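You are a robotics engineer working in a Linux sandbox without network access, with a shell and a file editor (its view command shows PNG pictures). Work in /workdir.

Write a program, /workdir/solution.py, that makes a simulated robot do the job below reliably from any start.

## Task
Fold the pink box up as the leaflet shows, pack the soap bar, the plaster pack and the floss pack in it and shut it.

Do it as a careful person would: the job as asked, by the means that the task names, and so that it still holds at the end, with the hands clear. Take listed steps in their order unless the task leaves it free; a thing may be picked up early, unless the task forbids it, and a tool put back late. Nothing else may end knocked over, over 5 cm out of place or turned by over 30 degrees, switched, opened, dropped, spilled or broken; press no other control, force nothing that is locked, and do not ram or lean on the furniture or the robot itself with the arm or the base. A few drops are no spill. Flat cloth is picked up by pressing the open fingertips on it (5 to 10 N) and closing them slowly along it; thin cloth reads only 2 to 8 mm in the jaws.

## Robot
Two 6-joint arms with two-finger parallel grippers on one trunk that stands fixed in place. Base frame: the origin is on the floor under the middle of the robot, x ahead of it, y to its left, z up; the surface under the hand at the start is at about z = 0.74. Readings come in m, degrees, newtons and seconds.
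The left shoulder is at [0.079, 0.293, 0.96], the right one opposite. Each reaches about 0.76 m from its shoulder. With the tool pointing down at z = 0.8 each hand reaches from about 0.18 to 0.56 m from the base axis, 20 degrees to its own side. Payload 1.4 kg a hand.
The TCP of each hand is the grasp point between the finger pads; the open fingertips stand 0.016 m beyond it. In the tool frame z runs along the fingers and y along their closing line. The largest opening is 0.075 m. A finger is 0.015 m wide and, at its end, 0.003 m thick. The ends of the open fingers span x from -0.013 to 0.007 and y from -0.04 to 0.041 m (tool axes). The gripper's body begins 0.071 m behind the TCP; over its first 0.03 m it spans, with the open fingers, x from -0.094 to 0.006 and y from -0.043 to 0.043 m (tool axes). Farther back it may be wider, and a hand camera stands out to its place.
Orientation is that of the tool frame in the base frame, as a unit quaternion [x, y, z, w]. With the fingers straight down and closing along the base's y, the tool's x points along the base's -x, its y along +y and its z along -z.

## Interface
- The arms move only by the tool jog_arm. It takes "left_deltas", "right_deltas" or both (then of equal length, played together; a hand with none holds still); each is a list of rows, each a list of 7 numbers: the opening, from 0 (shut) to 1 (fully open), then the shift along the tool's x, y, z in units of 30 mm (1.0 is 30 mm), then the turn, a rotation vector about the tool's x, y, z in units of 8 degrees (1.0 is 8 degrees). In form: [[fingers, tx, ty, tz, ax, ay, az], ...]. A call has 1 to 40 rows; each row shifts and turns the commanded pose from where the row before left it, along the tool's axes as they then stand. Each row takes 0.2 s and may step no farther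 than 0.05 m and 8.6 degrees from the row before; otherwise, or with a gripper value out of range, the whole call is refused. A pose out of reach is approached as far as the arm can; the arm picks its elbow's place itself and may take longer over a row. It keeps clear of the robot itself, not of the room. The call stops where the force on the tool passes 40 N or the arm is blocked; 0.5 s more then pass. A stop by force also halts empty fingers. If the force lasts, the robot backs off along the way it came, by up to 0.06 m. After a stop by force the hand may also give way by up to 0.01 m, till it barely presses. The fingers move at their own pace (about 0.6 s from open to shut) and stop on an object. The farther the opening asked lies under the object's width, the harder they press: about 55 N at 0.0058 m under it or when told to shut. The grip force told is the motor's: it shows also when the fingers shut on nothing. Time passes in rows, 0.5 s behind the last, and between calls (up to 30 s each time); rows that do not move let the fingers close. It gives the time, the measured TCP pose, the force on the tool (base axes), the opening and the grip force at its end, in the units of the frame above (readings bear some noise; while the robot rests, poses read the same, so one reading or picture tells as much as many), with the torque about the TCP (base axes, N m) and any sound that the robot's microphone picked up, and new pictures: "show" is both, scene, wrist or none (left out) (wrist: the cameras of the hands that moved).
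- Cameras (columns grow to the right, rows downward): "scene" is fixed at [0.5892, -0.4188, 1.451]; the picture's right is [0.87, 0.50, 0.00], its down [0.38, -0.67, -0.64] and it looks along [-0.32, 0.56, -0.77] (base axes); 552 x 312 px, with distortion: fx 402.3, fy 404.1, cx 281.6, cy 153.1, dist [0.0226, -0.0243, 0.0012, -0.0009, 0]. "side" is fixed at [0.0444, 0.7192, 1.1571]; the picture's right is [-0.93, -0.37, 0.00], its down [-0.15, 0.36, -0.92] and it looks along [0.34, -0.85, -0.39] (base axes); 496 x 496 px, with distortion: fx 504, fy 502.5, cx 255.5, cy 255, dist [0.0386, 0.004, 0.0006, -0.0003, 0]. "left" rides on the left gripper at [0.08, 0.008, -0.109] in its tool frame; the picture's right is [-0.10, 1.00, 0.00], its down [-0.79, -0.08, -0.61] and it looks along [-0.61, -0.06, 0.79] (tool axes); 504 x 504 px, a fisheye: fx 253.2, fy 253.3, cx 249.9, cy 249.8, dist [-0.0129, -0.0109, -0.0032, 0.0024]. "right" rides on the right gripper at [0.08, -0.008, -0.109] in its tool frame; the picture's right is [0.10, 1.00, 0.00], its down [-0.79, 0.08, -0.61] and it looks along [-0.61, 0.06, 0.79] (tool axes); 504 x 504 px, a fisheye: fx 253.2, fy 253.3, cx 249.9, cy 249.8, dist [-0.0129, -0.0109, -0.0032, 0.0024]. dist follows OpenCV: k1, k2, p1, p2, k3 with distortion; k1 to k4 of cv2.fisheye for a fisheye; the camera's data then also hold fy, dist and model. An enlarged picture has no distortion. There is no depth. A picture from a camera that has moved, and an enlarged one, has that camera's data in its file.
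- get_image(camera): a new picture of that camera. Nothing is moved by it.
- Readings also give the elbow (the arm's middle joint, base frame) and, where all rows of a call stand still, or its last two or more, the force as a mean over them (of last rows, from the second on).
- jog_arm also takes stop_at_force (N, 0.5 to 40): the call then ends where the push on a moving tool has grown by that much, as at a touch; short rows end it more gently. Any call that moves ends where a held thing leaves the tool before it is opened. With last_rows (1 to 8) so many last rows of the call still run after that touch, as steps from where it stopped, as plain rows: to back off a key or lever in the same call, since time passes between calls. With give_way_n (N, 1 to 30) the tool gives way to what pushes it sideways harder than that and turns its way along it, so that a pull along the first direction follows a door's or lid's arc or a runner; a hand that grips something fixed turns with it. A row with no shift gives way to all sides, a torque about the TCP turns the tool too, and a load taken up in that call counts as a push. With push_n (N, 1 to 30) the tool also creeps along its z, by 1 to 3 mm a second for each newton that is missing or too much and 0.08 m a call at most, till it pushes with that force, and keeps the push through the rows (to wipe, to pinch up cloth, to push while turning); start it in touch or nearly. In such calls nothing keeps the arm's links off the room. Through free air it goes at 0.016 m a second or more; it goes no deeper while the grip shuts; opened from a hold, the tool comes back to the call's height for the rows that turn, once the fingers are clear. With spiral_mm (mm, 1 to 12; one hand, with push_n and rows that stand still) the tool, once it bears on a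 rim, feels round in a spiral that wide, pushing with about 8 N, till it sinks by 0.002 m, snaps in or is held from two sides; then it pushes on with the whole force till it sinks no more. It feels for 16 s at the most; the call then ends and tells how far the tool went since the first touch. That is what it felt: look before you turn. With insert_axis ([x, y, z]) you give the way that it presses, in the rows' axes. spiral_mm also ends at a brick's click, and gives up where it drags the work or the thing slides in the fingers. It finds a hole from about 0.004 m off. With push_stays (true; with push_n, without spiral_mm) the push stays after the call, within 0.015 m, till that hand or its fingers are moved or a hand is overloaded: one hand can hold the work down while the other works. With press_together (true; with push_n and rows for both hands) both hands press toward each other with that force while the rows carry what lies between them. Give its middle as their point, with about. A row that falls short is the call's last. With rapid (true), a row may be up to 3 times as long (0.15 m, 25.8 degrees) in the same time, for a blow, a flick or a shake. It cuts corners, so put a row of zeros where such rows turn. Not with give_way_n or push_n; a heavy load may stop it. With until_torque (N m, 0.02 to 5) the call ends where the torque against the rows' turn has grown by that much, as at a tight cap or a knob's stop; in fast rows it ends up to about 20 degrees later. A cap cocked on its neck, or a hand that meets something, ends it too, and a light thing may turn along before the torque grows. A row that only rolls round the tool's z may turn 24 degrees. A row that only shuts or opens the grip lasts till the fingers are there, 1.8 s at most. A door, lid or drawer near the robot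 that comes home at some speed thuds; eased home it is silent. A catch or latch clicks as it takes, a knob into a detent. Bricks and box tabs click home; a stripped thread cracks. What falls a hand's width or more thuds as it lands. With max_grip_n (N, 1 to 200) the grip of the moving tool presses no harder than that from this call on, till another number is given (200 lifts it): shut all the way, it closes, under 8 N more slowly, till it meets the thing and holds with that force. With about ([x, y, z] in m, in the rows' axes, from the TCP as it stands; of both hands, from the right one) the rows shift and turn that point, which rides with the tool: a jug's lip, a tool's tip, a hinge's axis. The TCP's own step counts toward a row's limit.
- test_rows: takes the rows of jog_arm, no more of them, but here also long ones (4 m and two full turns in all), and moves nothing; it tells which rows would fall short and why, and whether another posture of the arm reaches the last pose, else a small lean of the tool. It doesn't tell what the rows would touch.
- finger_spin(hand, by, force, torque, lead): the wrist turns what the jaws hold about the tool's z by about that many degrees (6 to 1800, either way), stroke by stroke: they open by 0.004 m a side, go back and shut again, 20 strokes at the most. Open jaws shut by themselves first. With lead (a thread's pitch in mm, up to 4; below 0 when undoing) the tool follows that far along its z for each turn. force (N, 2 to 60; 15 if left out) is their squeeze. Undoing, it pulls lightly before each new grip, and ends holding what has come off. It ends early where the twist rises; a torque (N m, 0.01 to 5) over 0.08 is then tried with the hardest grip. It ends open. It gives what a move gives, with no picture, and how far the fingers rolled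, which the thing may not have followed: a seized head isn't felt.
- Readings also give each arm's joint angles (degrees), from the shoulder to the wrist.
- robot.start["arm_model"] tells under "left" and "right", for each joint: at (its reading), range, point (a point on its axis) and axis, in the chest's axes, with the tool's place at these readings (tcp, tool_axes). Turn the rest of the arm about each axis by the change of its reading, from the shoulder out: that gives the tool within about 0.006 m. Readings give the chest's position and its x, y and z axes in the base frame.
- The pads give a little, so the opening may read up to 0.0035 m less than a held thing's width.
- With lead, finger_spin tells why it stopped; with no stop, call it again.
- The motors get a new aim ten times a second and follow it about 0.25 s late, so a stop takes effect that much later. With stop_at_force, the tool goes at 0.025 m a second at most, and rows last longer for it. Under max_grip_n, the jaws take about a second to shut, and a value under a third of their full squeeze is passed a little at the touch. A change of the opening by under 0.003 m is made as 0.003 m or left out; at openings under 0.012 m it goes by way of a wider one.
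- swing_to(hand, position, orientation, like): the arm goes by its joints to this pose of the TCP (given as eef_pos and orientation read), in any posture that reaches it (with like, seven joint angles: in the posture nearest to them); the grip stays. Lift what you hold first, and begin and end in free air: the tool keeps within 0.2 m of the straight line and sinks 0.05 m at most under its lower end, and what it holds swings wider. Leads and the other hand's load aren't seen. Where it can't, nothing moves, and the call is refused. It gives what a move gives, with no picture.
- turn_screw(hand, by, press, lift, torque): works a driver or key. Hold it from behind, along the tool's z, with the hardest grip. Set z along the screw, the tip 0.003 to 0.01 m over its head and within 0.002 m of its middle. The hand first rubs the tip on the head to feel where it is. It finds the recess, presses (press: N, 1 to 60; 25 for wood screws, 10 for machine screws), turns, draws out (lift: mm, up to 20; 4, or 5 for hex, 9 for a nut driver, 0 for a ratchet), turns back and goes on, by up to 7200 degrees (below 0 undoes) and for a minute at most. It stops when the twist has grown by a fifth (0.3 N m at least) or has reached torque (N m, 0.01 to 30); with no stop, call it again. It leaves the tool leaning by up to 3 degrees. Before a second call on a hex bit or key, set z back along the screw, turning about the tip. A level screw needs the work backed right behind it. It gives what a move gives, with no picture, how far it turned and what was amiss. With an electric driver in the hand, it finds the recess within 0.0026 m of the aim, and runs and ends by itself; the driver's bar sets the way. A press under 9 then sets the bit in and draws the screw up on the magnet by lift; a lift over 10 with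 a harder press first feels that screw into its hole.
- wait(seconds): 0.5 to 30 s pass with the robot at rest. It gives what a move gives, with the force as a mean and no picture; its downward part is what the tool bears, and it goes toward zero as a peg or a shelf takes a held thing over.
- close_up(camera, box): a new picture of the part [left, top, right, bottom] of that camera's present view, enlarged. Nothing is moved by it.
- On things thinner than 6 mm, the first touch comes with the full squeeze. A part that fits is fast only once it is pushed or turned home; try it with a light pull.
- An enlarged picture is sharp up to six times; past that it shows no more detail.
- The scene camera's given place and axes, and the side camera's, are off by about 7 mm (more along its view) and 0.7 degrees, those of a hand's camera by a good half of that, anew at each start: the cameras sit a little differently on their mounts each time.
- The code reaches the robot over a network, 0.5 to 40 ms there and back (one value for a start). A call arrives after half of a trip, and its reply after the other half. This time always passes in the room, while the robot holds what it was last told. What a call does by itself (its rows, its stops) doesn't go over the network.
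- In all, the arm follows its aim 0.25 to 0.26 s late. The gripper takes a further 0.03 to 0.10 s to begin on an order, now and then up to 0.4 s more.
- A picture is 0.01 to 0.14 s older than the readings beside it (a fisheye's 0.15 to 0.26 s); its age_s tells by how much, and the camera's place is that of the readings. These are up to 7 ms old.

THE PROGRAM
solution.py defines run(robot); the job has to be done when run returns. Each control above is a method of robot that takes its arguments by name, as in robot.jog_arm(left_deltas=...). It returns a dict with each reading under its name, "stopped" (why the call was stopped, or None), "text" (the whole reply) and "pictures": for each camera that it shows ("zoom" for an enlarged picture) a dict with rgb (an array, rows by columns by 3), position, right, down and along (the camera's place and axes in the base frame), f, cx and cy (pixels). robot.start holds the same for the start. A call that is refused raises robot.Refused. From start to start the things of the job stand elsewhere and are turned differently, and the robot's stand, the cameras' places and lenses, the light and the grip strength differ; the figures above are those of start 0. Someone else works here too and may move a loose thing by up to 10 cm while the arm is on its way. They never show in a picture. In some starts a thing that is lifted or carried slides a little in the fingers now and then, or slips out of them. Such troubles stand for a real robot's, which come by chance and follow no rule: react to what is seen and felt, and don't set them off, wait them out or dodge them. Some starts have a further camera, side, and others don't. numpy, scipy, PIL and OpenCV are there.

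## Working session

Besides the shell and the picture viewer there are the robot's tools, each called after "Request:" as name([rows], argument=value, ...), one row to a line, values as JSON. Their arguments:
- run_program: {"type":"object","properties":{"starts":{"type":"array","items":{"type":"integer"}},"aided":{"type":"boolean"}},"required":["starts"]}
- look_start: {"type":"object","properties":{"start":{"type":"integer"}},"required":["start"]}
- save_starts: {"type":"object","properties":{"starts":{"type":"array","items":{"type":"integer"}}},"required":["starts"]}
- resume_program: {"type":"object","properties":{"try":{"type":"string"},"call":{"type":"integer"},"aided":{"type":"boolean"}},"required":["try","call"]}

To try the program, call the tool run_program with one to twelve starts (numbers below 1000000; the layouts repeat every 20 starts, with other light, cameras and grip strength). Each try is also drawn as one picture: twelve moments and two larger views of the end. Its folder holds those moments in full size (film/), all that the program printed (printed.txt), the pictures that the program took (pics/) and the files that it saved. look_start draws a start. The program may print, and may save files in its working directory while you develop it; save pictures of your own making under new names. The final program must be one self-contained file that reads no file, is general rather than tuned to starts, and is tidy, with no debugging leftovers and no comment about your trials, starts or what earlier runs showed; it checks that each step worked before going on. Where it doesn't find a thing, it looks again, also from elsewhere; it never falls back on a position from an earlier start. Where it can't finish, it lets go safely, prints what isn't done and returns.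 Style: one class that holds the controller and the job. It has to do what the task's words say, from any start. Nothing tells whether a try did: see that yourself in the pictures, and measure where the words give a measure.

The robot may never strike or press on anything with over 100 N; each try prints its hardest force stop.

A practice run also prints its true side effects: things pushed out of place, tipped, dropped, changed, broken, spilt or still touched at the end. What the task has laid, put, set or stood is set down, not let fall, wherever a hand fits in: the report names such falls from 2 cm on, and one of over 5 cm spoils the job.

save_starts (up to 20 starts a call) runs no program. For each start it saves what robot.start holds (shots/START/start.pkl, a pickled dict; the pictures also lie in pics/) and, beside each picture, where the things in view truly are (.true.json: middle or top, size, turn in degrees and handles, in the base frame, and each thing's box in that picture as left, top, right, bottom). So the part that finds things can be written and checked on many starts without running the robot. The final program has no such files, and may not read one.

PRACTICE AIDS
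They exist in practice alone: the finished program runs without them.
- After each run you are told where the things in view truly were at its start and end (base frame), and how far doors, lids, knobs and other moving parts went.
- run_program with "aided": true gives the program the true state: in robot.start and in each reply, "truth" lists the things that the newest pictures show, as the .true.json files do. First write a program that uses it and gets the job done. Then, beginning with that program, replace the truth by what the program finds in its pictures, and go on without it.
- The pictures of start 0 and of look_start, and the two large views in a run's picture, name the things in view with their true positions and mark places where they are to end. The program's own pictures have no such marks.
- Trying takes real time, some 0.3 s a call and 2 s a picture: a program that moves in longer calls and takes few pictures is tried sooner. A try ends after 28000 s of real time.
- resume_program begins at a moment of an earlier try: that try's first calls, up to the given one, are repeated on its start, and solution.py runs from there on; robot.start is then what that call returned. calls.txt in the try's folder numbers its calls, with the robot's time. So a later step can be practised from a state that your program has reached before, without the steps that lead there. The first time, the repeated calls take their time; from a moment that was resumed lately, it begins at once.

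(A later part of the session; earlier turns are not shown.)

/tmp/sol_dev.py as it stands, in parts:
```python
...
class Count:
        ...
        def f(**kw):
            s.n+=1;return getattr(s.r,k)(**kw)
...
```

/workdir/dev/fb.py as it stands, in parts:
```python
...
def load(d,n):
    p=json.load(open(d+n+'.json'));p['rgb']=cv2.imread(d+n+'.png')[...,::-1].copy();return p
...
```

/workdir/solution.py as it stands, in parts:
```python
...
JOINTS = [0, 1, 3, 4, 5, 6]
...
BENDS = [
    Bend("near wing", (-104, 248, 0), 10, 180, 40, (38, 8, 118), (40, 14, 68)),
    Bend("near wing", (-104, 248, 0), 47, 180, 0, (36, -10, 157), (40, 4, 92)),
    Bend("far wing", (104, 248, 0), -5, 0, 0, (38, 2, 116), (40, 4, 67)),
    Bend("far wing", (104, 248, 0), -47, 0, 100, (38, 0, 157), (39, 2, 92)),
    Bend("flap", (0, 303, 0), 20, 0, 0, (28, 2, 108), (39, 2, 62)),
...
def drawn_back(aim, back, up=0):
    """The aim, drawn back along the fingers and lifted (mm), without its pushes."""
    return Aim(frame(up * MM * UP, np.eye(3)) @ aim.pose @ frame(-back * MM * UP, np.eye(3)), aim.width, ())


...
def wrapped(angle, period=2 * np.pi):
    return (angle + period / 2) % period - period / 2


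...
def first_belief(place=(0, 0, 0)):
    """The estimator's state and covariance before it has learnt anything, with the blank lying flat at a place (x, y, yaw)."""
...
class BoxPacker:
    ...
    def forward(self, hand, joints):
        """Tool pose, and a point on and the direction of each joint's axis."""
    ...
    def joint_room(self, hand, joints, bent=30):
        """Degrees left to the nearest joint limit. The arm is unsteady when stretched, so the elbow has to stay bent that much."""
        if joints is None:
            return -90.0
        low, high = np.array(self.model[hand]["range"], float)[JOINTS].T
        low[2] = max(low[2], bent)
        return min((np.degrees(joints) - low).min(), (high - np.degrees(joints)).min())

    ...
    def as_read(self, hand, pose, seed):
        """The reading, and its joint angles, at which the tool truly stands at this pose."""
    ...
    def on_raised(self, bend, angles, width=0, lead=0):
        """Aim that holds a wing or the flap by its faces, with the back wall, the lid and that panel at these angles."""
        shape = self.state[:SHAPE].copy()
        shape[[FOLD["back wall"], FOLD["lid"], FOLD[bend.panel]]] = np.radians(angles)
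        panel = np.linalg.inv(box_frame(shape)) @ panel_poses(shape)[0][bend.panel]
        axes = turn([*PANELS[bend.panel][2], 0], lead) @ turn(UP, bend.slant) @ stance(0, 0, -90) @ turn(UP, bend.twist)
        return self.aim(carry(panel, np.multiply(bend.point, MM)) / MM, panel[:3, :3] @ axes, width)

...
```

```bash
cd /workdir && cmp solution.py final_098.py && echo same; ls runs/099_start213 runs/099_start219; ls runs/099_start219/pics | tail -4; python3 - <<'E'
import sys,pickle,numpy as np
sys.path.insert(0,'/workdir')
from solution import *
np.set_printoptions(precision=0,suppress=True)
d=pickle.load(open('runs/092_start185/ck_back.pkl','rb'));s=object.__new__(BoxPacker);s.__dict__.update(d)
print(np.array(s.model['left']['range'])[JOINTS].T)
for site in ((.415,-.041,13),(.357,-.022,6),(.36,-.05,6),(.34,-.05,2)):
    s.state,s.covariance=first_belief((site[0],site[1],np.radians(site[2])));print(site)
    b=BENDS[1]
    for a in ((40,11,60),(40,11,67),(40,11,75),(40,14,68),(38,0,110),b.top,b.rest):
        aim=s.on_raised(b,a,44);o=[]
        for back in (45,0):
            p=drawn_back(aim,back).pose;f=s.forward('left',s.joints['left'])[1][0];be=np.arctan2(p[1,3]-f[1],p[0,3]-f[0]);tw=wrapped(be-np.arctan2(-p[1,0],-p[0,0]))
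            j=s.as_read('left',p,[-be,.6,1.6,.6,1.6,-tw])[1];o+=[p[:3,3]*1000,None if j is None else np.degrees(j),round(s.joint_room('left',j,20),1)]
        print('  ',a,*o)
E
```

```text
same
runs/099_start213:
calls.txt
film
film.png
pics
printed.txt
solution.py

runs/099_start219:
calls.txt
film
film.png
pics
printed.txt
solution.py
651_right.json
651_right.png
656_left.json
656_left.png
[[-148.  -88.    2.  -88.    2. -118.]
 [ 173.  118.  175.   88.  178.  118.]]
(0.415, -0.041, 13)
   (40, 11, 60) [263. 101. 932.] [ 62.   8. 112.  58. 112. -38.] 29.9 [279. 108. 890.] [ 59.  11. 118.  47. 112. -41.] 40.7
   (40, 11, 67) [271. 100. 934.] [ 58.  11. 106.  62. 108. -36.] 25.6 [283. 107. 891.] [ 56.  14. 113.  52. 107. -38.] 36.0
   (40, 11, 75) [280. 100. 936.] [ 54.  15. 100.  67. 103. -34.] 20.9 [287. 107. 892.] [ 52.  17. 107.  57. 103. -36.] 31.0
   (40, 14, 68) [274.  92. 937.] [ 59.  16. 100.  67. 108. -34.] 21.1 [285. 101. 894.] [ 56.  18. 108.  57. 108. -37.] 31.3
   (38, 0, 110) [311. 146. 918.] [ 28.  20.  96.  71.  75. -36.] 17.4 [301. 138. 875.] [ 30.  22. 104.  60.  75. -34.] 27.5
   (36, -10, 157) [339. 199. 863.] [  3.  53.  78.  92.  49. -49.] -3.9 [314. 171. 838.] [  8.  50.  88.  81.  46. -44.] 7.3
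   (40, 4, 92) [295. 122. 931.] [ 42.  15.  99.  68.  89. -34.] 20.3 [294. 122. 886.] [ 42.  18. 106.  58.  89. -34.] 30.2
(0.357, -0.022, 6)
   (40, 11, 60) [224. 138. 932.] [ 67.  -6. 126.  57. 112. -40.] 31.0 [240. 142. 890.] [ 63.  -2. 132.  45. 111. -44.] 42.6
   (40, 11, 67) [231. 136. 934.] [ 62.  -2. 120.  60. 107. -39.] 27.7 [244. 141. 891.] [ 59.   2. 127.  49. 107. -42.] 39.0
   (40, 11, 75) [240. 134. 936.] [ 57.   3. 115.  64. 103. -37.] 23.8 [248. 140. 892.] [ 55.   5. 122.  53. 103. -40.] 34.6
   (40, 14, 68) [233. 127. 937.] [ 63.   3. 116.  64. 108. -37.] 24.1 [245. 135. 894.] [ 60.   6. 123.  53. 108. -40.] 35.2
   (38, 0, 110) [277. 176. 918.] [ 28.  12. 107.  70.  76. -44.] 18.1 [266. 169. 875.] [ 30.  13. 115.  59.  76. -42.] 28.6
   (36, -10, 157) [311. 225. 863.] [  2.  50.  84.  93.  55. -56.] -4.9 [283. 201. 838.] [  6.  48.  95.  82.  52. -53.] 5.7
   (40, 4, 92) [258. 154. 931.] [ 43.   4. 112.  66.  90. -40.] 22.2 [257. 155. 886.] [ 43.   7. 120.  55.  90. -40.] 32.7
(0.36, -0.05, 6)
   (40, 11, 60) [227. 110. 932.] [ 69.   1. 120.  57. 112. -38.] 30.6 [243. 114. 890.] [ 65.   4. 126.  46. 111. -42.] 42.1
   (40, 11, 67) [234. 108. 934.] [ 65.   4. 114.  61. 108. -36.] 26.9 [247. 113. 891.] [ 62.   7. 121.  50. 107. -39.] 37.8
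   (40, 11, 75) [243. 106. 936.] [ 60.   8. 108.  65. 103. -35.] 22.7 [251. 112. 892.] [ 58.  11. 116.  55. 103. -37.] 33.1
   (40, 14, 68) [236.  99. 937.] [ 65.   9. 109.  65. 108. -35.] 22.9 [248. 107. 894.] [ 62.  11. 117.  54. 108. -38.] 33.5
   (38, 0, 110) [280. 148. 918.] [ 32.  15. 103.  70.  76. -40.] 18.3 [269. 141. 875.] [ 34.  17. 111.  59.  76. -38.] 28.6
   (36, -10, 157) [314. 197. 863.] [  6.  50.  83.  92.  52. -53.] -3.6 [286. 173. 838.] [ 10.  48.  93.  81.  49. -49.] 7.2
   (40, 4, 92) [261. 126. 931.] [ 46.   9. 107.  66.  89. -37.] 21.7 [260. 127. 886.] [ 46.  11. 114.  56.  89. -36.] 31.9
(0.34, -0.05, 2)
   (40, 11, 60) [218. 119. 932.] [ 70.  -4. 124.  57. 112. -41.] 31.5 [234. 122. 890.] [ 67.   0. 130.  45. 111. -45.] 43.4
   (40, 11, 67) [226. 116. 934.] [ 66.   0. 118.  60. 107. -39.] 27.9 [238. 121. 891.] [ 63.   4. 125.  49. 107. -42.] 39.0
   (40, 11, 75) [235. 114. 936.] [ 61.   5. 112.  64. 103. -38.] 23.7 [243. 120. 892.] [ 59.   7. 120.  54. 103. -40.] 34.4
   (40, 14, 68) [227. 107. 937.] [ 67.   5. 113.  64. 108. -38.] 24.1 [239. 114. 894.] [ 64.   8. 121.  53. 108. -41.] 35.0
   (38, 0, 110) [274. 153. 918.] [ 32.  14. 105.  70.  76. -44.] 17.8 [263. 147. 875.] [ 34.  15. 113.  60.  76. -42.] 28.2
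   (36, -10, 157) [311. 200. 863.] [  7.  51.  82.  94.  54. -55.] -5.7 [282. 177. 838.] [ 11.  49.  93.  83.  51. -52.] 5.1
   (40, 4, 92) [254. 133. 931.] [ 47.   6. 109.  66.  90. -40.] 22.0 [253. 133. 886.] [ 47.   9. 117.  56.  90. -40.] 32.4
```

```bash
cd /workdir; ls; cat src/00_head.py | head -330
```

```text
cal1.pkl
cal1.py
cal2.py
dev
fallback_081.py
final_090.py
final_098.py
geo0.py
handfit.py
l2.sh
last.sh
lg.sh
lgx.sh
mk.sh
mk20.sh
mock.py
mont.py
near.sh
pics
rect.py
runs
shots
showtrue.py
solution.py
src
src_049
src_051
src_055
src_058
src_064
src_067
src_068
src_077
src_078
src_080
src_084
src_085
src_087
src_088
src_089
src_090
src_098
src_old
start0
tips.py
tips2.py
tri.py
"""Fold a roll-end postal box from its flat blank, pack three things in it and shut it.

Box frame: origin on the table under the middle of the base, y toward the lid, x toward the side that lies
farther from the robot. It is left-handed where the lid lies to the robot's right, so that the same moves
serve with the hands' parts swapped. Places in the box frame and openings are in mm, the room is in metres.
"""
import re
from collections import namedtuple
from contextlib import suppress
from itertools import product, takewhile

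import cv2
import numpy as np
from scipy.ndimage import map_coordinates
from scipy.spatial.transform import Rotation

MM = 0.001
HANDS = ("left", "right")
JOINTS = [0, 1, 3, 4, 5, 6]
OPENING = 75
CARD = 3 * MM
X, Y, UP = np.eye(3)
SIDE, END = {1: "far", -1: "near"}, {1: "back", -1: "front"}
COMPLIANCE = 1.1 / np.array([80, 80, 80, 10, 10, 10])


def mirrored(points):
    return [(-x, y) for x, y in reversed(points)]


def symmetric(half):
    return half + mirrored(half)


def blank_panels():
    """Name: (parent, point on the crease, crease direction, outline), in mm on the flat blank."""
    side = [(86.5, -78.3), (135.4, -78.3), (135.4, 78.3), (86.5, 78.3)]
    front_ear = [(89.5, -137.7), (123.2, -137.7), (133.4, -118), (133.4, -78.3), (89.5, -78.3)]
    back_ear = [(89.5, 78.3), (133.4, 78.3), (133.4, 113.7), (123, 133.7), (89.5, 133.7)]
    wing = [(82.2, 136), (92.6, 139.5), (105.3, 151.3), (114.3, 164.6), (122.8, 181.6), (122.8, 260), (82.2, 277.3)]
    inner = [(29.5, -184.2), (32.5, -187.2), (62.5, -187.2), (65.5, -184.2), (80.7, -184.2), (83.5, -137.3)]
    return {
        "base": (None, (0, 0), (1, 0), symmetric([(86.5, -81.6), (86.5, 81.6)])),
        "far side": ("base", (86.5, 0), (0, -1), side),
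        "near side": ("base", (-86.5, 0), (0, 1), mirrored(side)),
        "far front ear": ("far side", (0, -78.3), (-1, 0), front_ear),
        "near front ear": ("near side", (0, -78.3), (-1, 0), mirrored(front_ear)),
        "far back ear": ("far side", (0, 78.3), (1, 0), back_ear),
        "near back ear": ("near side", (0, 78.3), (1, 0), mirrored(back_ear)),
        "front wall": ("base", (0, -81.6), (-1, 0), symmetric([(88, -130.6), (88, -81.6)])),
        "wall top": ("front wall", (0, -130.6), (-1, 0), symmetric([(83.5, -137.3), (83.5, -130.6)])),
        "inner wall": ("wall top", (0, -137.3), (-1, 0), symmetric(inner)),
        "back wall": ("base", (0, 81.6), (1, 0), symmetric([(86.5, 81.6), (86.5, 130.7)])),
        "lid": ("back wall", (0, 130.7), (1, 0), symmetric([(82.2, 130.7), (82.2, 283.6)])),
        "far wing": ("lid", (82.2, 0), (0, -1), wing),
        "near wing": ("lid", (-82.2, 0), (0, 1), mirrored(wing)),
        "flap": ("lid", (0, 283.6), (1, 0), symmetric([(76.7, 283.6), (65.2, 324)])),
    }


PANELS = blank_panels()
CREASES = list(PANELS)[1:]

# Length, width and height of the things to pack, and their places in the box (mm).
GOODS = {"soap bar": (78, 50, 20), "plaster pack": (70, 46, 19), "floss pack": (56, 48, 18)}
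SLOTS = {"soap bar": (0, 38), "plaster pack": (-33, -26), "floss pack": (40, -25)}
TABLE = 0.74
ALOFT = 220
TRIES = 5
ASIDES = (0, 20, -20, 40, -40, 60, -60)
TIP = np.array([2, 0, 15.5])
ROBOT_PLATE = np.array(list(product([0.15, 0.17], np.arange(-0.45, 0.45, 0.015), [0.8, 0.83, 0.853])))

# Where the box best stands for a stage of the work (m; y counts toward its lid), the rectangles that have to be free
# of things then, the points that have to be over the table and at least so far (m) from the robot, and by how much
# the lid is to be turned toward the robot where the box stands farther out (radians a metre).
Stage = namedtuple("Stage", "x y footprint outposts swing", defaults=[0])
TRAY, FLAT_FRONT = [(-90, -90), (92, 325)], [(-90, -188), (92, 0)]
FLAT_SIDE, FLAT_WING = [(0, -138), (150, 134)], [(0, 136), (123, 277)]
NEAR_WALL, NEAR_EDGE = [((-95, -80), 0.2), ((-95, 80), 0.2)], [((-139, -55), 0.212), ((-139, 39), 0.212)]
STAGES = {
    "blank": Stage(0.39, -0.03, [TRAY, FLAT_FRONT, FLAT_WING, FLAT_SIDE], NEAR_WALL + NEAR_EDGE),
    "far side": Stage(0.365, -0.03, [TRAY, FLAT_FRONT, FLAT_WING, FLAT_SIDE], [((-75, -80), 0.22), ((-75, 80), 0.22)]),
    "near side": Stage(0.365, -0.03, [TRAY, FLAT_FRONT, FLAT_WING], NEAR_WALL + NEAR_EDGE),
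    "front": Stage(0.365, -0.03, [TRAY, FLAT_FRONT, FLAT_WING], NEAR_WALL),
    "lid": Stage(0.36, -0.05, [TRAY, FLAT_WING, [(0, -90), (115, 250)]], NEAR_WALL + [((0, 0), 0.34), ((0, 300), 0.32)], 2.6),
}

# The point of the far side's edge that is pinched up (mm), and the degrees to which a side is pushed, at which it
# comes to rest, and the least that will do.
SIDE_EDGE = np.array([135.4, -55, 0])
SIDE_TOP, SIDE_REST, SIDE_LEAST = 143, 78, 74

# The strokes that crease the wings and the flap of the raised lid: the point that is gripped (mm), the hand's slant and twist there,
# the panel's least angle that the arm can match, and the angles of back wall, lid and panel at the stroke's top and at rest.
Bend = namedtuple("Bend", "panel point slant twist least top rest")
BENDS = [
    Bend("near wing", (-104, 248, 0), 10, 180, 40, (38, 8, 118), (40, 14, 68)),
    Bend("near wing", (-104, 248, 0), 47, 180, 0, (36, -10, 157), (40, 4, 92)),
    Bend("far wing", (104, 248, 0), -5, 0, 0, (38, 2, 116), (40, 4, 67)),
    Bend("far wing", (104, 248, 0), -47, 0, 100, (38, 0, 157), (39, 2, 92)),
    Bend("flap", (0, 303, 0), 20, 0, 0, (28, 2, 108), (39, 2, 62)),
]

# Fingertip paths that fold the front: y and z (mm), the hand's lean and roll, its opening, and its push along y and z (N).
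HOOK = [(-165, 28, 0, 40, 0, 0.7, 0.7), (-156, 49, 0, 20, 0, 1.5, 0.5), (-137, 66, 0, -5, 0, 2.5, -0.5), (-119, 68, 0, -28, 0, 3.5, -2),
        (-103, 61, 0, -28, 0, 3.5, -2.5), (-97, 57, 0, -25, 0, 3, -3)]
RAISE = [(-150, 5, 0, 55, 75, 0, 0), (-128, 6, 0, 55, 75, 0.5, 1), (-119, 18, 0, 56, 75, 1.5, 2.5), (-111, 27, 0, 58, 75, 2, 2),
         (-101, 33, 0, 58, 75, 3, 1.5), (-90, 37, 0, 58, 75, 3.5, 0), (-81, 37, 0, 58, 75, 4, -1.5)]
PRESS = [(-83, 35, 0, 52, 56, 3.5, -2), (-83, 35, 0, 40, 50, 2.5, -3), (-83, 35, 0, 28, 45, 1.5, -5), (-83, 35, 0, 20, 42, 1, -6),
         (-83, 34, 0, 11, 40, 0.5, -7)]
SQUEEZE = [(-83, 27, -6, 0, 31, 1, -5), (-83, 26, -16, 1, 24, 1, -3), (-83, 24, -24, 1, 15, 0, -3)]

# Places in the estimator's state: the box, its creases, then the errors of each arm and fixed camera.
BOX, HANDED = slice(0, 4), 4
FOLD = {name: 5 + i for i, name in enumerate(CREASES)}
SHAPE = 5 + len(CREASES)
ARM_PRIOR = {
    "zero": [0.015, 0.015, 0.015, 0.02, 0.02, 0.05],
    "gain": [0.01] * 6,
    "sag": [0.0, 0.0015, 0.0015, 0.008, 0.01, 0.0],
    "play": [0.002, 0.001, 0.001, 0.002, 0.002, 0.003],
    "local": [0.002, 0.002, 0.003, 0.004, 0.004, 0.004],
    "foot": [0.002] * 3 + [0.004] * 3,
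    "mount": [0.003] * 3 + [0.005] * 3,
}
ARM_SIZE = 6 * len(ARM_PRIOR)
ARM = {hand: {kind: slice(SHAPE + i * ARM_SIZE + 6 * j, SHAPE + i * ARM_SIZE + 6 * j + 6)
              for j, kind in enumerate(ARM_PRIOR)} for i, hand in enumerate(HANDS)}
FIXED = {name: slice(SHAPE + 2 * ARM_SIZE + 6 * i, SHAPE + 2 * ARM_SIZE + 6 * i + 6)
         for i, name in enumerate(("scene", "side"))}
STATES = SHAPE + 2 * ARM_SIZE + 12


# A true tool pose, an opening, and the (force, point) pairs that the hand is to press with there.
Aim = namedtuple("Aim", "pose width pushes")

# A picture and the true pose of its camera.
View = namedtuple("View", "picture camera")


class Failed(Exception):
    """A step of the job could not be done."""


def unit(v):
    return np.asarray(v, float) / np.linalg.norm(v)


def skew(v):
    return np.array([[0, -v[2], v[1]], [v[2], 0, -v[0]], [-v[1], v[0], 0]])


def exp_turn(vector):
    """Rotation matrix of a rotation vector in radians."""
    return cv2.Rodrigues(np.asarray(vector, float))[0]


def log_turn(matrix):
    return Rotation.from_matrix(matrix).as_rotvec()


def turn(axis, degrees):
    return exp_turn(unit(axis) * np.radians(degrees))


def frame(position, rotation):
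    pose = np.eye(4)
    pose[:3, :3], pose[:3, 3] = rotation, position
    return pose


def nudge(six):
    return frame(six[:3], exp_turn(six[3:]))


def carry(pose, points):
    return np.asarray(points, float) @ pose[:3, :3].T + pose[:3, 3]


def between(a, b, share):
    rotation = a[:3, :3] @ exp_turn(share * log_turn(a[:3, :3].T @ b[:3, :3]))
    return frame(a[:3, 3] + share * (b[:3, 3] - a[:3, 3]), rotation)


def gap(a, b):
    """Distance and angle between two poses."""
    return np.linalg.norm(a[:3, 3] - b[:3, 3]), np.degrees(np.linalg.norm(log_turn(a[:3, :3].T @ b[:3, :3])))


def stance(yaw, lean, roll=0):
    """Tool axes. At yaw 0 the jaws close along y, lean points the fingers toward x and roll toward y."""
    return turn(UP, yaw) @ turn(X, roll) @ turn(Y, -lean) @ np.diag([-1.0, 1.0, -1.0])


def drawn_back(aim, back, up=0):
    """The aim, drawn back along the fingers and lifted (mm), without its pushes."""
    return Aim(frame(up * MM * UP, np.eye(3)) @ aim.pose @ frame(-back * MM * UP, np.eye(3)), aim.width, ())


def outside(points, low, high):
    """How far the nearest of the points lies outside a block; below 0 if one lies in it."""
    return np.maximum(np.subtract(low, points), np.subtract(points, high)).max(-1).min()


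def wrapped(angle, period=2 * np.pi):
    return (angle + period / 2) % period - period / 2


def polar(degrees):
    return np.cos(np.radians(degrees)), np.sin(np.radians(degrees))


def given_camera(picture):
    axes = np.array([picture["right"], picture["down"], picture["along"]]).T
    return frame(picture["position"], Rotation.from_matrix(axes).as_matrix())


def project(picture, camera, points):
    """Pixels of points, for the lens of this picture standing at this pose."""
    x, y, z = np.moveaxis((points - camera[:3, 3]) @ camera[:3, :3], -1, 0)
    k = picture.get("dist")
    if picture.get("model") == "fisheye":
        radius = np.hypot(x, y) + 1e-12
        angle = np.arctan2(radius, z)
        scale = angle * np.polyval([k[3], k[2], k[1], k[0], 1], np.minimum(angle, 1.2) ** 2) / radius
        x, y = x * scale, y * scale
    else:
        x, y = x / np.maximum(z, MM), y / np.maximum(z, MM)
        if k is not None:
            r2 = np.minimum(x * x + y * y, 1.0)
            scale = np.polyval([k[4], k[1], k[0], 1], r2)
            x, y = (x * scale + 2 * k[2] * x * y + k[3] * (r2 + 2 * x * x),
                    y * scale + 2 * k[3] * x * y + k[2] * (r2 + 2 * y * y))
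    return np.stack([picture["cx"] + picture["f"] * x, picture["cy"] + picture.get("fy", picture["f"]) * y], -1)


def sample(image, pixels):
    return map_coordinates(image, [pixels[..., 1], pixels[..., 0]], order=1, cval=np.nan)


def box_frame(shape):
    return frame(shape[:3], exp_turn(UP * shape[3]) @ np.diag([np.sign(shape[HANDED]), 1, 1]))


def panel_poses(shape):
    """Pose of each panel (mapping flat-blank points to the room) and each crease's point and axis."""
    poses = {"base": box_frame(shape) @ frame(UP * CARD / 2, np.eye(3))}
    axes = {}
    for name in CREASES:
        parent, point, direction, _ = PANELS[name]
        point, direction = np.array([*point, 0]) * MM, np.array([*direction, 0.0])
        rotation = exp_turn(direction * shape[FOLD[name]])
        poses[name] = poses[parent] @ frame(point - rotation @ point, rotation)
        axes[name] = carry(poses[parent], point), poses[parent][:3, :3] @ direction * np.sign(shape[HANDED])
    return poses, axes


def crease_of(name):
    """A point on a panel's crease and the way out from it to the panel's edge, on the flat blank."""
    _, point, direction, _ = PANELS[name]
    return np.array([*point, 0.0]), np.cross(UP, [*direction, 0.0])


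def outline(name):
    return np.array(PANELS[name][3], float) * MM


def on_panel(name, points, margin=0.0):
    """Whether flat-blank points lie on the panel's convex hull, widened by the margin."""
    corners = cv2.convexHull(outline(name).astype(np.float32))[:, 0].astype(float)
    along = np.roll(corners, -1, 0) - corners
    outward = np.c_[along[:, 1], -along[:, 0]] / np.linalg.norm(along, axis=1)[:, None]
    return (points[..., :2] @ outward.T - (corners * outward).sum(1) < margin).all(-1)


def rim_samples(name):
    """Points along a panel's outline, their outward normals, and the panel (or "") creased on there."""
    corners = outline(name)
    relatives = [other for other in PANELS if PANELS[other][0] == name or other == PANELS[name][0]]
    points, normals = [], []
    for a, b in zip(corners, np.roll(corners, -1, 0)):
        length = np.linalg.norm(b - a)
        if length > 10 * MM:
            count = max(1, round(length / (5 * MM) - 1))
            along = (b - a) / length
            for distance in 2.5 * MM + (np.arange(count) + 0.5) / count * (length - 5 * MM):
                points.append([*(a + along * distance), 0])
                normals.append([along[1], -along[0], 0])
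    points, normals = np.array(points), np.array(normals)
    joined = np.full(len(points), "", object)
    for other in relatives:
        joined[on_panel(other, points + 0.5 * MM * normals)] = other
    return points, normals, joined


def overhead(view, middle, cells, step):
    """The view as seen from straight above, on a square grid of a level plane; rows go along x. Black where unseen."""
    offsets = np.arange(-cells, cells + 1) * step
    points = np.stack(np.meshgrid(offsets, offsets, [0.0], indexing="ij"), -1)[:, :, 0] + middle
    pixels = project(view.picture, view.camera, points).astype(np.float32)
    return cv2.remap(view.picture["rgb"], pixels[..., 0], pixels[..., 1], cv2.INTER_LINEAR).astype(np.float32)


def shadow(view, faces, middle, cells, step):
    """The cells of such a grid that the faces (polygons in the room) hide from the view."""
    eye, hidden = view.camera[:3, 3], np.zeros((2 * cells + 1,) * 2, np.uint8)
    for face in faces:
        reach = 1 / np.maximum((eye[2] - face[:, 2:]) / (eye[2] - middle[2]), 0.25)
        corners = (eye + (face - eye) * reach - middle)[:, 1::-1] / step + cells
        cv2.fillPoly(hidden, [np.round(corners * 16).astype(np.int32)], 1, shift=4)
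    return hidden


def balanced(rgb):
    """Colours as shares of those of the pale table nearby."""
    light = rgb.mean(-1)
    pale = (np.ptp(rgb, axis=-1) < 0.2 * light) & (light > 0.55 * np.percentile(light, 90))
    if pale.sum() < 50:
        return rgb / 180
    typical = np.median(rgb[pale], axis=0)
    pale &= np.ptp(rgb / typical, axis=-1) < 0.07 * light / typical.mean()
    small = cv2.resize(np.dstack([rgb, np.ones_like(light)]) * pale[..., None], (24, 24), interpolation=cv2.INTER_AREA)
    near = cv2.resize(cv2.GaussianBlur(small, (0, 0), 1.2), light.shape[::-1]) + 0.01 * np.r_[typical, 1]
    return (rgb * near[..., 3:] / near[..., :3]).astype(np.float32)


def disc(radius):
    return cv2.getStructuringElement(cv2.MORPH_ELLIPSE, (2 * round(radius) + 1,) * 2)
```

```bash
cd /workdir; cat src/10_arm.py
```

```text
class BoxPacker:
    """Controller for the two arms, estimator of the box and of the arms' errors, and the job itself."""

    def __init__(self, robot):
        self.robot = robot
        self.reading = robot.start
        self.model = robot.start["arm_model"]
        self.chest = frame(robot.start["chest position"], np.array(robot.start["chest axes"]).T)
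        self.command = {hand: self.read_pose(hand) for hand in HANDS}
        self.opening = {hand: OPENING for hand in HANDS}
        self.joints = {hand: self.read_joints(hand) for hand in HANDS}
        self.slack = {hand: np.zeros(6) for hand in HANDS}
        self.mount = {hand: np.linalg.inv(self.read_pose(hand)) @ given_camera(robot.start["pictures"][hand])
                      for hand in HANDS}
        self.adrift, self.clicks, self.strokes = set(), 0, list(BENDS)
        self.goods, self.packed, self.carried = {}, {}, None
        self.table_edge, self.row_end, self.site = None, None, None
        self.state, self.covariance = first_belief()

    # ---------------------------------------------------------------- kinematics

    def read_pose(self, hand):
        return frame(self.reading[hand + "_eef_pos"], Rotation.from_quat(self.reading[hand + "_orientation"]).as_matrix())

    def read_joints(self, hand):
        return np.radians(self.reading[hand + "_joint angles"])[JOINTS]

    def forward(self, hand, joints):
        """Tool pose, and a point on and the direction of each joint's axis."""
        model = self.model[hand]
        pose, points, axes = self.chest, [], []
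        for angle, j in zip(joints, JOINTS):
            point, axis = np.array(model["point"][j]), unit(model["axis"][j])
            points.append(carry(pose, point))
            axes.append(pose[:3, :3] @ axis)
            rotation = exp_turn(axis * (angle - np.radians(model["at"][j])))
            pose = pose @ frame(point - rotation @ point, rotation)
        return pose @ frame(model["tcp"], np.array(model["tool_axes"]).T), np.array(points), np.array(axes)

    def inverse(self, hand, pose, seed):
        """Joint angles near the seed that give the pose; None where there are none."""
        joints = np.array(seed)
        for _ in range(25):
            now, points, axes = self.forward(hand, joints)
            miss = np.r_[pose[:3, 3] - now[:3, 3], log_turn(pose[:3, :3] @ now[:3, :3].T)]
            if np.abs(miss).max() < 2e-4:
                return joints
            jacobian = np.vstack([np.cross(axes, now[:3, 3] - points).T, axes.T])
            step = np.linalg.solve(jacobian.T @ jacobian + 1e-5 * np.eye(6), jacobian.T @ miss)
            joints = joints + step * min(1.0, 0.5 / np.abs(step).max())
        return None

    def joint_room(self, hand, joints, bent=30):
        """Degrees left to the nearest joint limit. The arm is unsteady when stretched, so the elbow has to stay bent that much."""
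        if joints is None:
            return -90.0
        low, high = np.array(self.model[hand]["range"], float)[JOINTS].T
        low[2] = max(low[2], bent)
        return min((np.degrees(joints) - low).min(), (high - np.degrees(joints)).min())

    def error_factors(self, hand, joints):
        """What each kind of joint error is multiplied by in this posture."""
        tool, points, axes = self.forward(hand, joints)
        masses = [(1.4, points[1:3].mean(0)), (1.0, points[2:4].mean(0)), (0.45, points[4]), (0.4, points[5]),
                  (0.7, carry(tool, [-0.04, 0, -0.1]))]
        torque = np.array([sum(mass * 9.81 * np.cross(UP, centre - points[j]) @ axes[j]
                               for mass, centre in masses[max(j - 1, 0):]) for j in range(6)])
        middle = np.radians([35, 35, 90, 35, 90, 0])
        return {"zero": np.ones(6), "gain": joints - middle, "sag": torque - [0, 10, 5, 0, 0, 0],
                "play": self.slack[hand], "local": np.ones(6)}

    def true_tool(self, hand, joints, about=None):
        """Where the tool truly is at these joint readings.

        With about (a point in the tool frame) also the derivative of its shift and turn by the state.
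        """
        places, factors = ARM[hand], self.error_factors(hand, joints)
        tool, points, axes = self.forward(hand, joints + sum(self.state[places[k]] * f for k, f in factors.items()))
        foot = frame(points[0], np.eye(3))
        tool = foot @ nudge(self.state[places["foot"]]) @ np.linalg.inv(foot) @ tool
        if about is None:
            return tool
        point = carry(tool, about)
        by_joint = np.vstack([np.cross(axes, point - points).T, axes.T])
        derivative = np.zeros((6, STATES))
        for kind, factor in factors.items():
            derivative[:, places[kind]] = by_joint * factor
        derivative[:, places["foot"]] = np.block([[np.eye(3), -skew(point - points[0])], [np.zeros((3, 3)), np.eye(3)]])
        return tool, derivative

    def tool(self, hand):
        return self.true_tool(hand, self.joints[hand])

    def as_read(self, hand, pose, seed):
        """The reading, and its joint angles, at which the tool truly stands at this pose."""
        aim, joints = pose, seed
        for _ in range(2):
            joints = self.inverse(hand, aim, joints)
            if joints is None:
                return aim, None
            aim = pose @ np.linalg.inv(self.true_tool(hand, joints)) @ self.forward(hand, joints)[0]
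        return aim, self.inverse(hand, aim, joints)

    def travelled(self, hand, joints):
        """Note a change of posture: the gears' play goes to one side, and local errors are forgotten."""
        change = joints - self.joints[hand]
        self.joints[hand] = joints
        self.slack[hand] = np.clip(self.slack[hand] - change / 0.005, -1, 1)
        place, keep = ARM[hand]["local"], np.exp(-np.linalg.norm(change) / 1.0)
        self.state[place] *= keep
        self.covariance[place] *= keep
        self.covariance[:, place] *= keep
        self.covariance[place, place] += np.diag((1 - keep ** 2) * np.square(ARM_PRIOR["local"]))

    def reach(self, hand, pose, bent=30):
        """Joint angles for a true pose, whatever the arm's present posture; None where there are none."""
        foot = self.forward(hand, self.joints[hand])[1][0]
        bearing = np.arctan2(pose[1, 3] - foot[1], pose[0, 3] - foot[0])
        twist = wrapped(bearing - np.arctan2(-pose[1, 0], -pose[0, 0]))
        side = 1 if hand == "right" else -1
        joints = self.as_read(hand, pose, [side * bearing, 0.6, 1.6, 0.6, 1.6, side * twist])[1]
        return joints if self.joint_room(hand, joints, bent) > 2 else None

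    def leaning(self, hand, pose):
        """The pose, leaned away from the arm's foot by as little as brings it within reach, and twisted if that won't do."""
        across = np.cross(pose[:3, 3] - self.forward(hand, self.joints[hand])[1][0], UP)
        for twist, lean in product((0, 15, -15), (0, 5, 10, 15, 20, 25, 30, 40, 50, -10, -20)):
            leaned = frame(pose[:3, 3], turn(across, lean) @ turn(UP, twist) @ pose[:3, :3])
            if self.reach(hand, leaned) is not None:
                return leaned
        raise Failed(f"the {hand} arm cannot reach {np.round(pose[:3, 3], 3).tolist()}")

    def adapted(self, hand, aim):
        """The aim, leaned if the arm cannot get there from its present posture."""
        joints = self.as_read(hand, aim.pose, self.joints[hand])[1]
        return aim if self.joint_room(hand, joints, 20) > 1 else aim._replace(pose=self.leaning(hand, aim.pose))

    # ---------------------------------------------------------------- motion

    def take_reading(self, reply):
        self.reading = reply
        self.clicks += reply.get("heard", "").count("click")
        for hand in HANDS:
            joints = self.inverse(hand, self.read_pose(hand), self.read_joints(hand))
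            self.travelled(hand, self.read_joints(hand) if joints is None else joints)
        if reply.get("stopped"):
            self.command = {hand: self.read_pose(hand) for hand in HANDS}
            self.adrift |= set(HANDS)

    def wait(self, seconds):
        self.take_reading(self.robot.wait(seconds=seconds))

    def jog(self, steps, **options):
        """Command each hand's list of (pose as read, opening), one a row. Returns whether all rows ran."""
        for first in range(0, len(next(iter(steps.values()))), 40):
            rows, poses = {hand: [] for hand in steps}, {hand: [self.command[hand]] for hand in steps}
            for hand in steps:
                for pose, width in steps[hand][first:first + 40]:
                    step = np.linalg.inv(poses[hand][-1]) @ pose
                    shift, twist = step[:3, 3], log_turn(step[:3, :3])
                    rows[hand].append([float(v) for v in (width / OPENING, *(shift / 0.03), *(np.degrees(twist) / 8))])
                    poses[hand].append(poses[hand][-1] @ nudge(np.r_[shift, twist]))
            reply = self.robot.jog_arm(**{hand + "_deltas": rows[hand] for hand in steps}, **options)
            short = re.search(r"out of reach.*?row (\d+)", reply["text"])
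            for hand in steps:
                done = int(short[1]) - 1 if short else len(rows[hand])
                self.command[hand], self.opening[hand] = poses[hand][done], rows[hand][min(done, len(rows[hand]) - 1)][0] * OPENING
            self.take_reading(reply)
            if reply["stopped"] or short:
                self.adrift |= set(steps)
                return False
        return True

    def swing(self, hand, pose):
        """Go by the joints to a true pose in free air; this also makes the commanded pose known again after a stop."""
        pose, joints = self.as_read(hand, pose, self.reach(hand, pose))
        reply = self.robot.swing_to(hand=hand, position=pose[:3, 3].tolist(), like=np.insert(np.degrees(joints), 2, 0).tolist(),
                                    orientation=Rotation.from_matrix(pose[:3, :3]).as_quat().tolist())
        self.command[hand] = pose
        self.adrift.discard(hand)
        self.take_reading(reply)

    def pressing(self, hand, joints, pushes):
        """The pose to command so that the soft joints, held at these angles, give these pushes."""
        _, points, axes = self.forward(hand, joints)
        torque = sum(np.cross(axes, point - points) @ force for force, point in pushes)
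        return self.forward(hand, joints + torque * COMPLIANCE)[0]

    def command_for(self, hand, aim):
        """The command under which the soft joints come to rest at the aim, pressing as it asks."""
        pose, joints = self.as_read(hand, aim.pose, self.joints[hand])
        if self.joint_room(hand, joints, 20) < 0.5:
            raise Failed(f"the {hand} arm cannot reach {np.round(aim.pose[:3, 3], 3).tolist()}")
        self.travelled(hand, joints)
        return self.pressing(hand, joints, aim.pushes) if aim.pushes else pose

    def move_both(self, plans, pace):
        """Take the hands through their aims together, along straight lines, by at most pace (mm) a row."""
        steps = {hand: [(self.command[hand], self.opening[hand])] for hand in plans}
        for aims in zip(*plans.values()):
            legs = {hand: (*steps[hand][-1], self.command_for(hand, aim), aim.width) for hand, aim in zip(plans, aims)}
            gaps = np.array([gap(start, end) for start, _, end, _ in legs.values()])
            count = max(1, int(np.ceil((gaps / [pace * MM, 8]).max())))
            for hand, (start, first, end, last) in legs.items():
                steps[hand] += [(between(start, end, share), last if min(first, last) == 0 else first + share * (last - first))
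                                for share in np.arange(1, count + 1) / count]
        return self.jog({hand: rows[1:] for hand, rows in steps.items()})

    def move(self, hand, aims, pace=30):
        return self.move_both({hand: aims}, pace)

    def insist(self, hand, aim):
        """Go to the aim, although card that gives way between the fingers stops the arm."""
        for _ in range(12):
            if self.move(hand, [aim], 5):
                return True
            if "held thing" not in self.reading["text"]:
                break
        return False

    def settle(self, hand, aim, within=0.7 * MM):
        """Work against the joints' friction until the tool rests at the aim."""
        for _ in range(3):
            joints, (miss, tilt) = self.joints[hand], gap(aim.pose, self.tool(hand))
            wanted, commanded = self.as_read(hand, aim.pose, joints)[1], self.inverse(hand, self.command[hand], joints)
            if miss < within or wanted is None or commanded is None:
                return
            step = (wanted - joints) / max(1, miss / (6 * MM), tilt / 4)
            self.jog({hand: [(self.forward(hand, commanded + step)[0], self.opening[hand])]})

    def follow(self, hand, aims):
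        """Go through the aims one by one, making up at each for what the load held the tool back at the last."""
        offset = np.zeros(3)
        for aim in aims:
            self.move(hand, [aim._replace(pose=frame(offset, np.eye(3)) @ aim.pose)], 6)
            offset = np.clip(offset + 0.7 * (aim.pose[:3, 3] - self.tool(hand)[:3, 3]), -15 * MM, 15 * MM)

    def jaws(self, hand, width, force=200):
        """Open or shut the fingers, squeezing with no more than the force. Returns the opening reached."""
        self.jog({hand: [(self.command[hand], min(width, OPENING))]}, max_grip_n=force)
        return self.width(hand)

    def width(self, hand):
        return self.reading[hand + "_width"] / MM

    def raised(self, hand, pose, height, out=0.0, aside=0.0):
        rise = max(0.0, self.state[2] + height * MM - pose[2, 3])
        return self.leaning(hand, frame([out, aside if hand == "left" else -aside, rise], np.eye(3)) @ pose)

    def regain(self, hand, height):
        """Lift a hand after a stop, away from the robot's body or the other arm if need be, and make its command known again."""
        for out, aside in ((0, 0), (0.05, 0), (0.03, 0.06), (0.1, 0), (0.05, 0.15)):
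            pose = self.raised(hand, self.tool(hand), height, out, aside)
            if self.move(hand, [Aim(pose, self.opening[hand], ())], 45):
                break
        self.swing(hand, pose)

    def travel(self, hand, aim, height=None):
        """Go up to the height (by default one that clears the box), across by the joints, and down to the aim."""
        height = height or (ALOFT if self.angle("back wall") > 10 else 120)
        if hand in self.adrift:
            self.regain(hand, height)
        start, end = self.raised(hand, self.tool(hand), height), self.raised(hand, aim.pose, height)
        first, last = self.reach(hand, start), self.reach(hand, end)
        count = max(1, int(np.ceil(np.abs(last - first).max() / 0.25)))
        across = [self.true_tool(hand, first + (last - first) * k / count) for k in range(1, count + 1)]
        aims = [Aim(start, self.opening[hand], ())] + [Aim(pose, aim.width, ()) for pose in across] + [aim]
        if not self.move(hand, aims, 45) or gap(self.tool(hand), aim.pose)[0] > 25 * MM:
            self.adrift.add(hand)
            raise Failed(f"the {hand} hand has not got to where it was sent")

    def ease(self, hand, rise=0, back=0):
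        """Stop pressing where the hand now is, then lift it and draw its fingers back along their length (mm)."""
        here = drawn_back(Aim(self.tool(hand), self.opening[hand], ()), 0, 0.15 * np.clip(self.reading[hand + "_force"][2], 0, 25))
        aims = [here] + [drawn_back(here, back, rise)] * bool(rise or back)
        self.move(hand, [self.adapted(hand, aim) for aim in aims], 20)

    def park(self, hand, height=None):
        side = 1 if hand == "left" else -1
        aside = side * np.clip(side * self.state[1] + 0.34, 0.39, 0.52)
        pose = frame([0.29, aside, self.state[2] + 0.24], stance(-side * 45, 5))
        if hand in self.adrift or gap(self.tool(hand), pose)[0] > 0.03:
            self.travel(hand, Aim(pose, self.opening[hand], ()), height)

    def aim(self, point, axes, width=0, finger=0, force=None, other_force=None):
        """Aim that puts a fingertip (1 or -1; 0 for their middle) at a point of the box frame.

        That fingertip presses with the force, and the opposite one with the other force.
        """
        box, point = box_frame(self.state), np.array(point, float)
        tip = TIP + finger * width / 2 * Y
        pose = box @ frame((point - axes @ tip) * MM, axes) @ np.diag([1, np.sign(self.state[HANDED]), 1, 1])
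        places = (force, point), (other_force, point - axes[:, 1] * finger * width)
        return Aim(pose, width, [(box[:3, :3] @ push, carry(box, at * MM)) for push, at in places if push is not None])

    def hand_at(self, end):
        """The hand on the side of the box's lid (1) or of its front (-1)."""
        return "left" if end * np.cos(self.state[3]) > 0 else "right"

    def within_reach(self, hand, aims, bent=30):
        return all(self.reach(hand, aim.pose, bent) is not None for aim in aims)

    def clear_of_robot(self, hand, aim, margin=3):
        """Whether the command for an aim that presses, which lies beyond the aim, keeps off the robot's plate."""
        joints = self.reach(hand, aim.pose)
        return joints is not None and self.leeway(aim._replace(pose=self.pressing(hand, joints, aim.pushes)), ROBOT_PLATE) > margin

    def fingertip(self, hand, finger=0):
        """Where a fingertip is in the box frame."""
        tip = (TIP + np.sign(self.state[HANDED]) * finger * self.width(hand) / 2 * Y) * MM
        return carry(np.linalg.inv(box_frame(self.state)) @ self.tool(hand), tip) / MM
```

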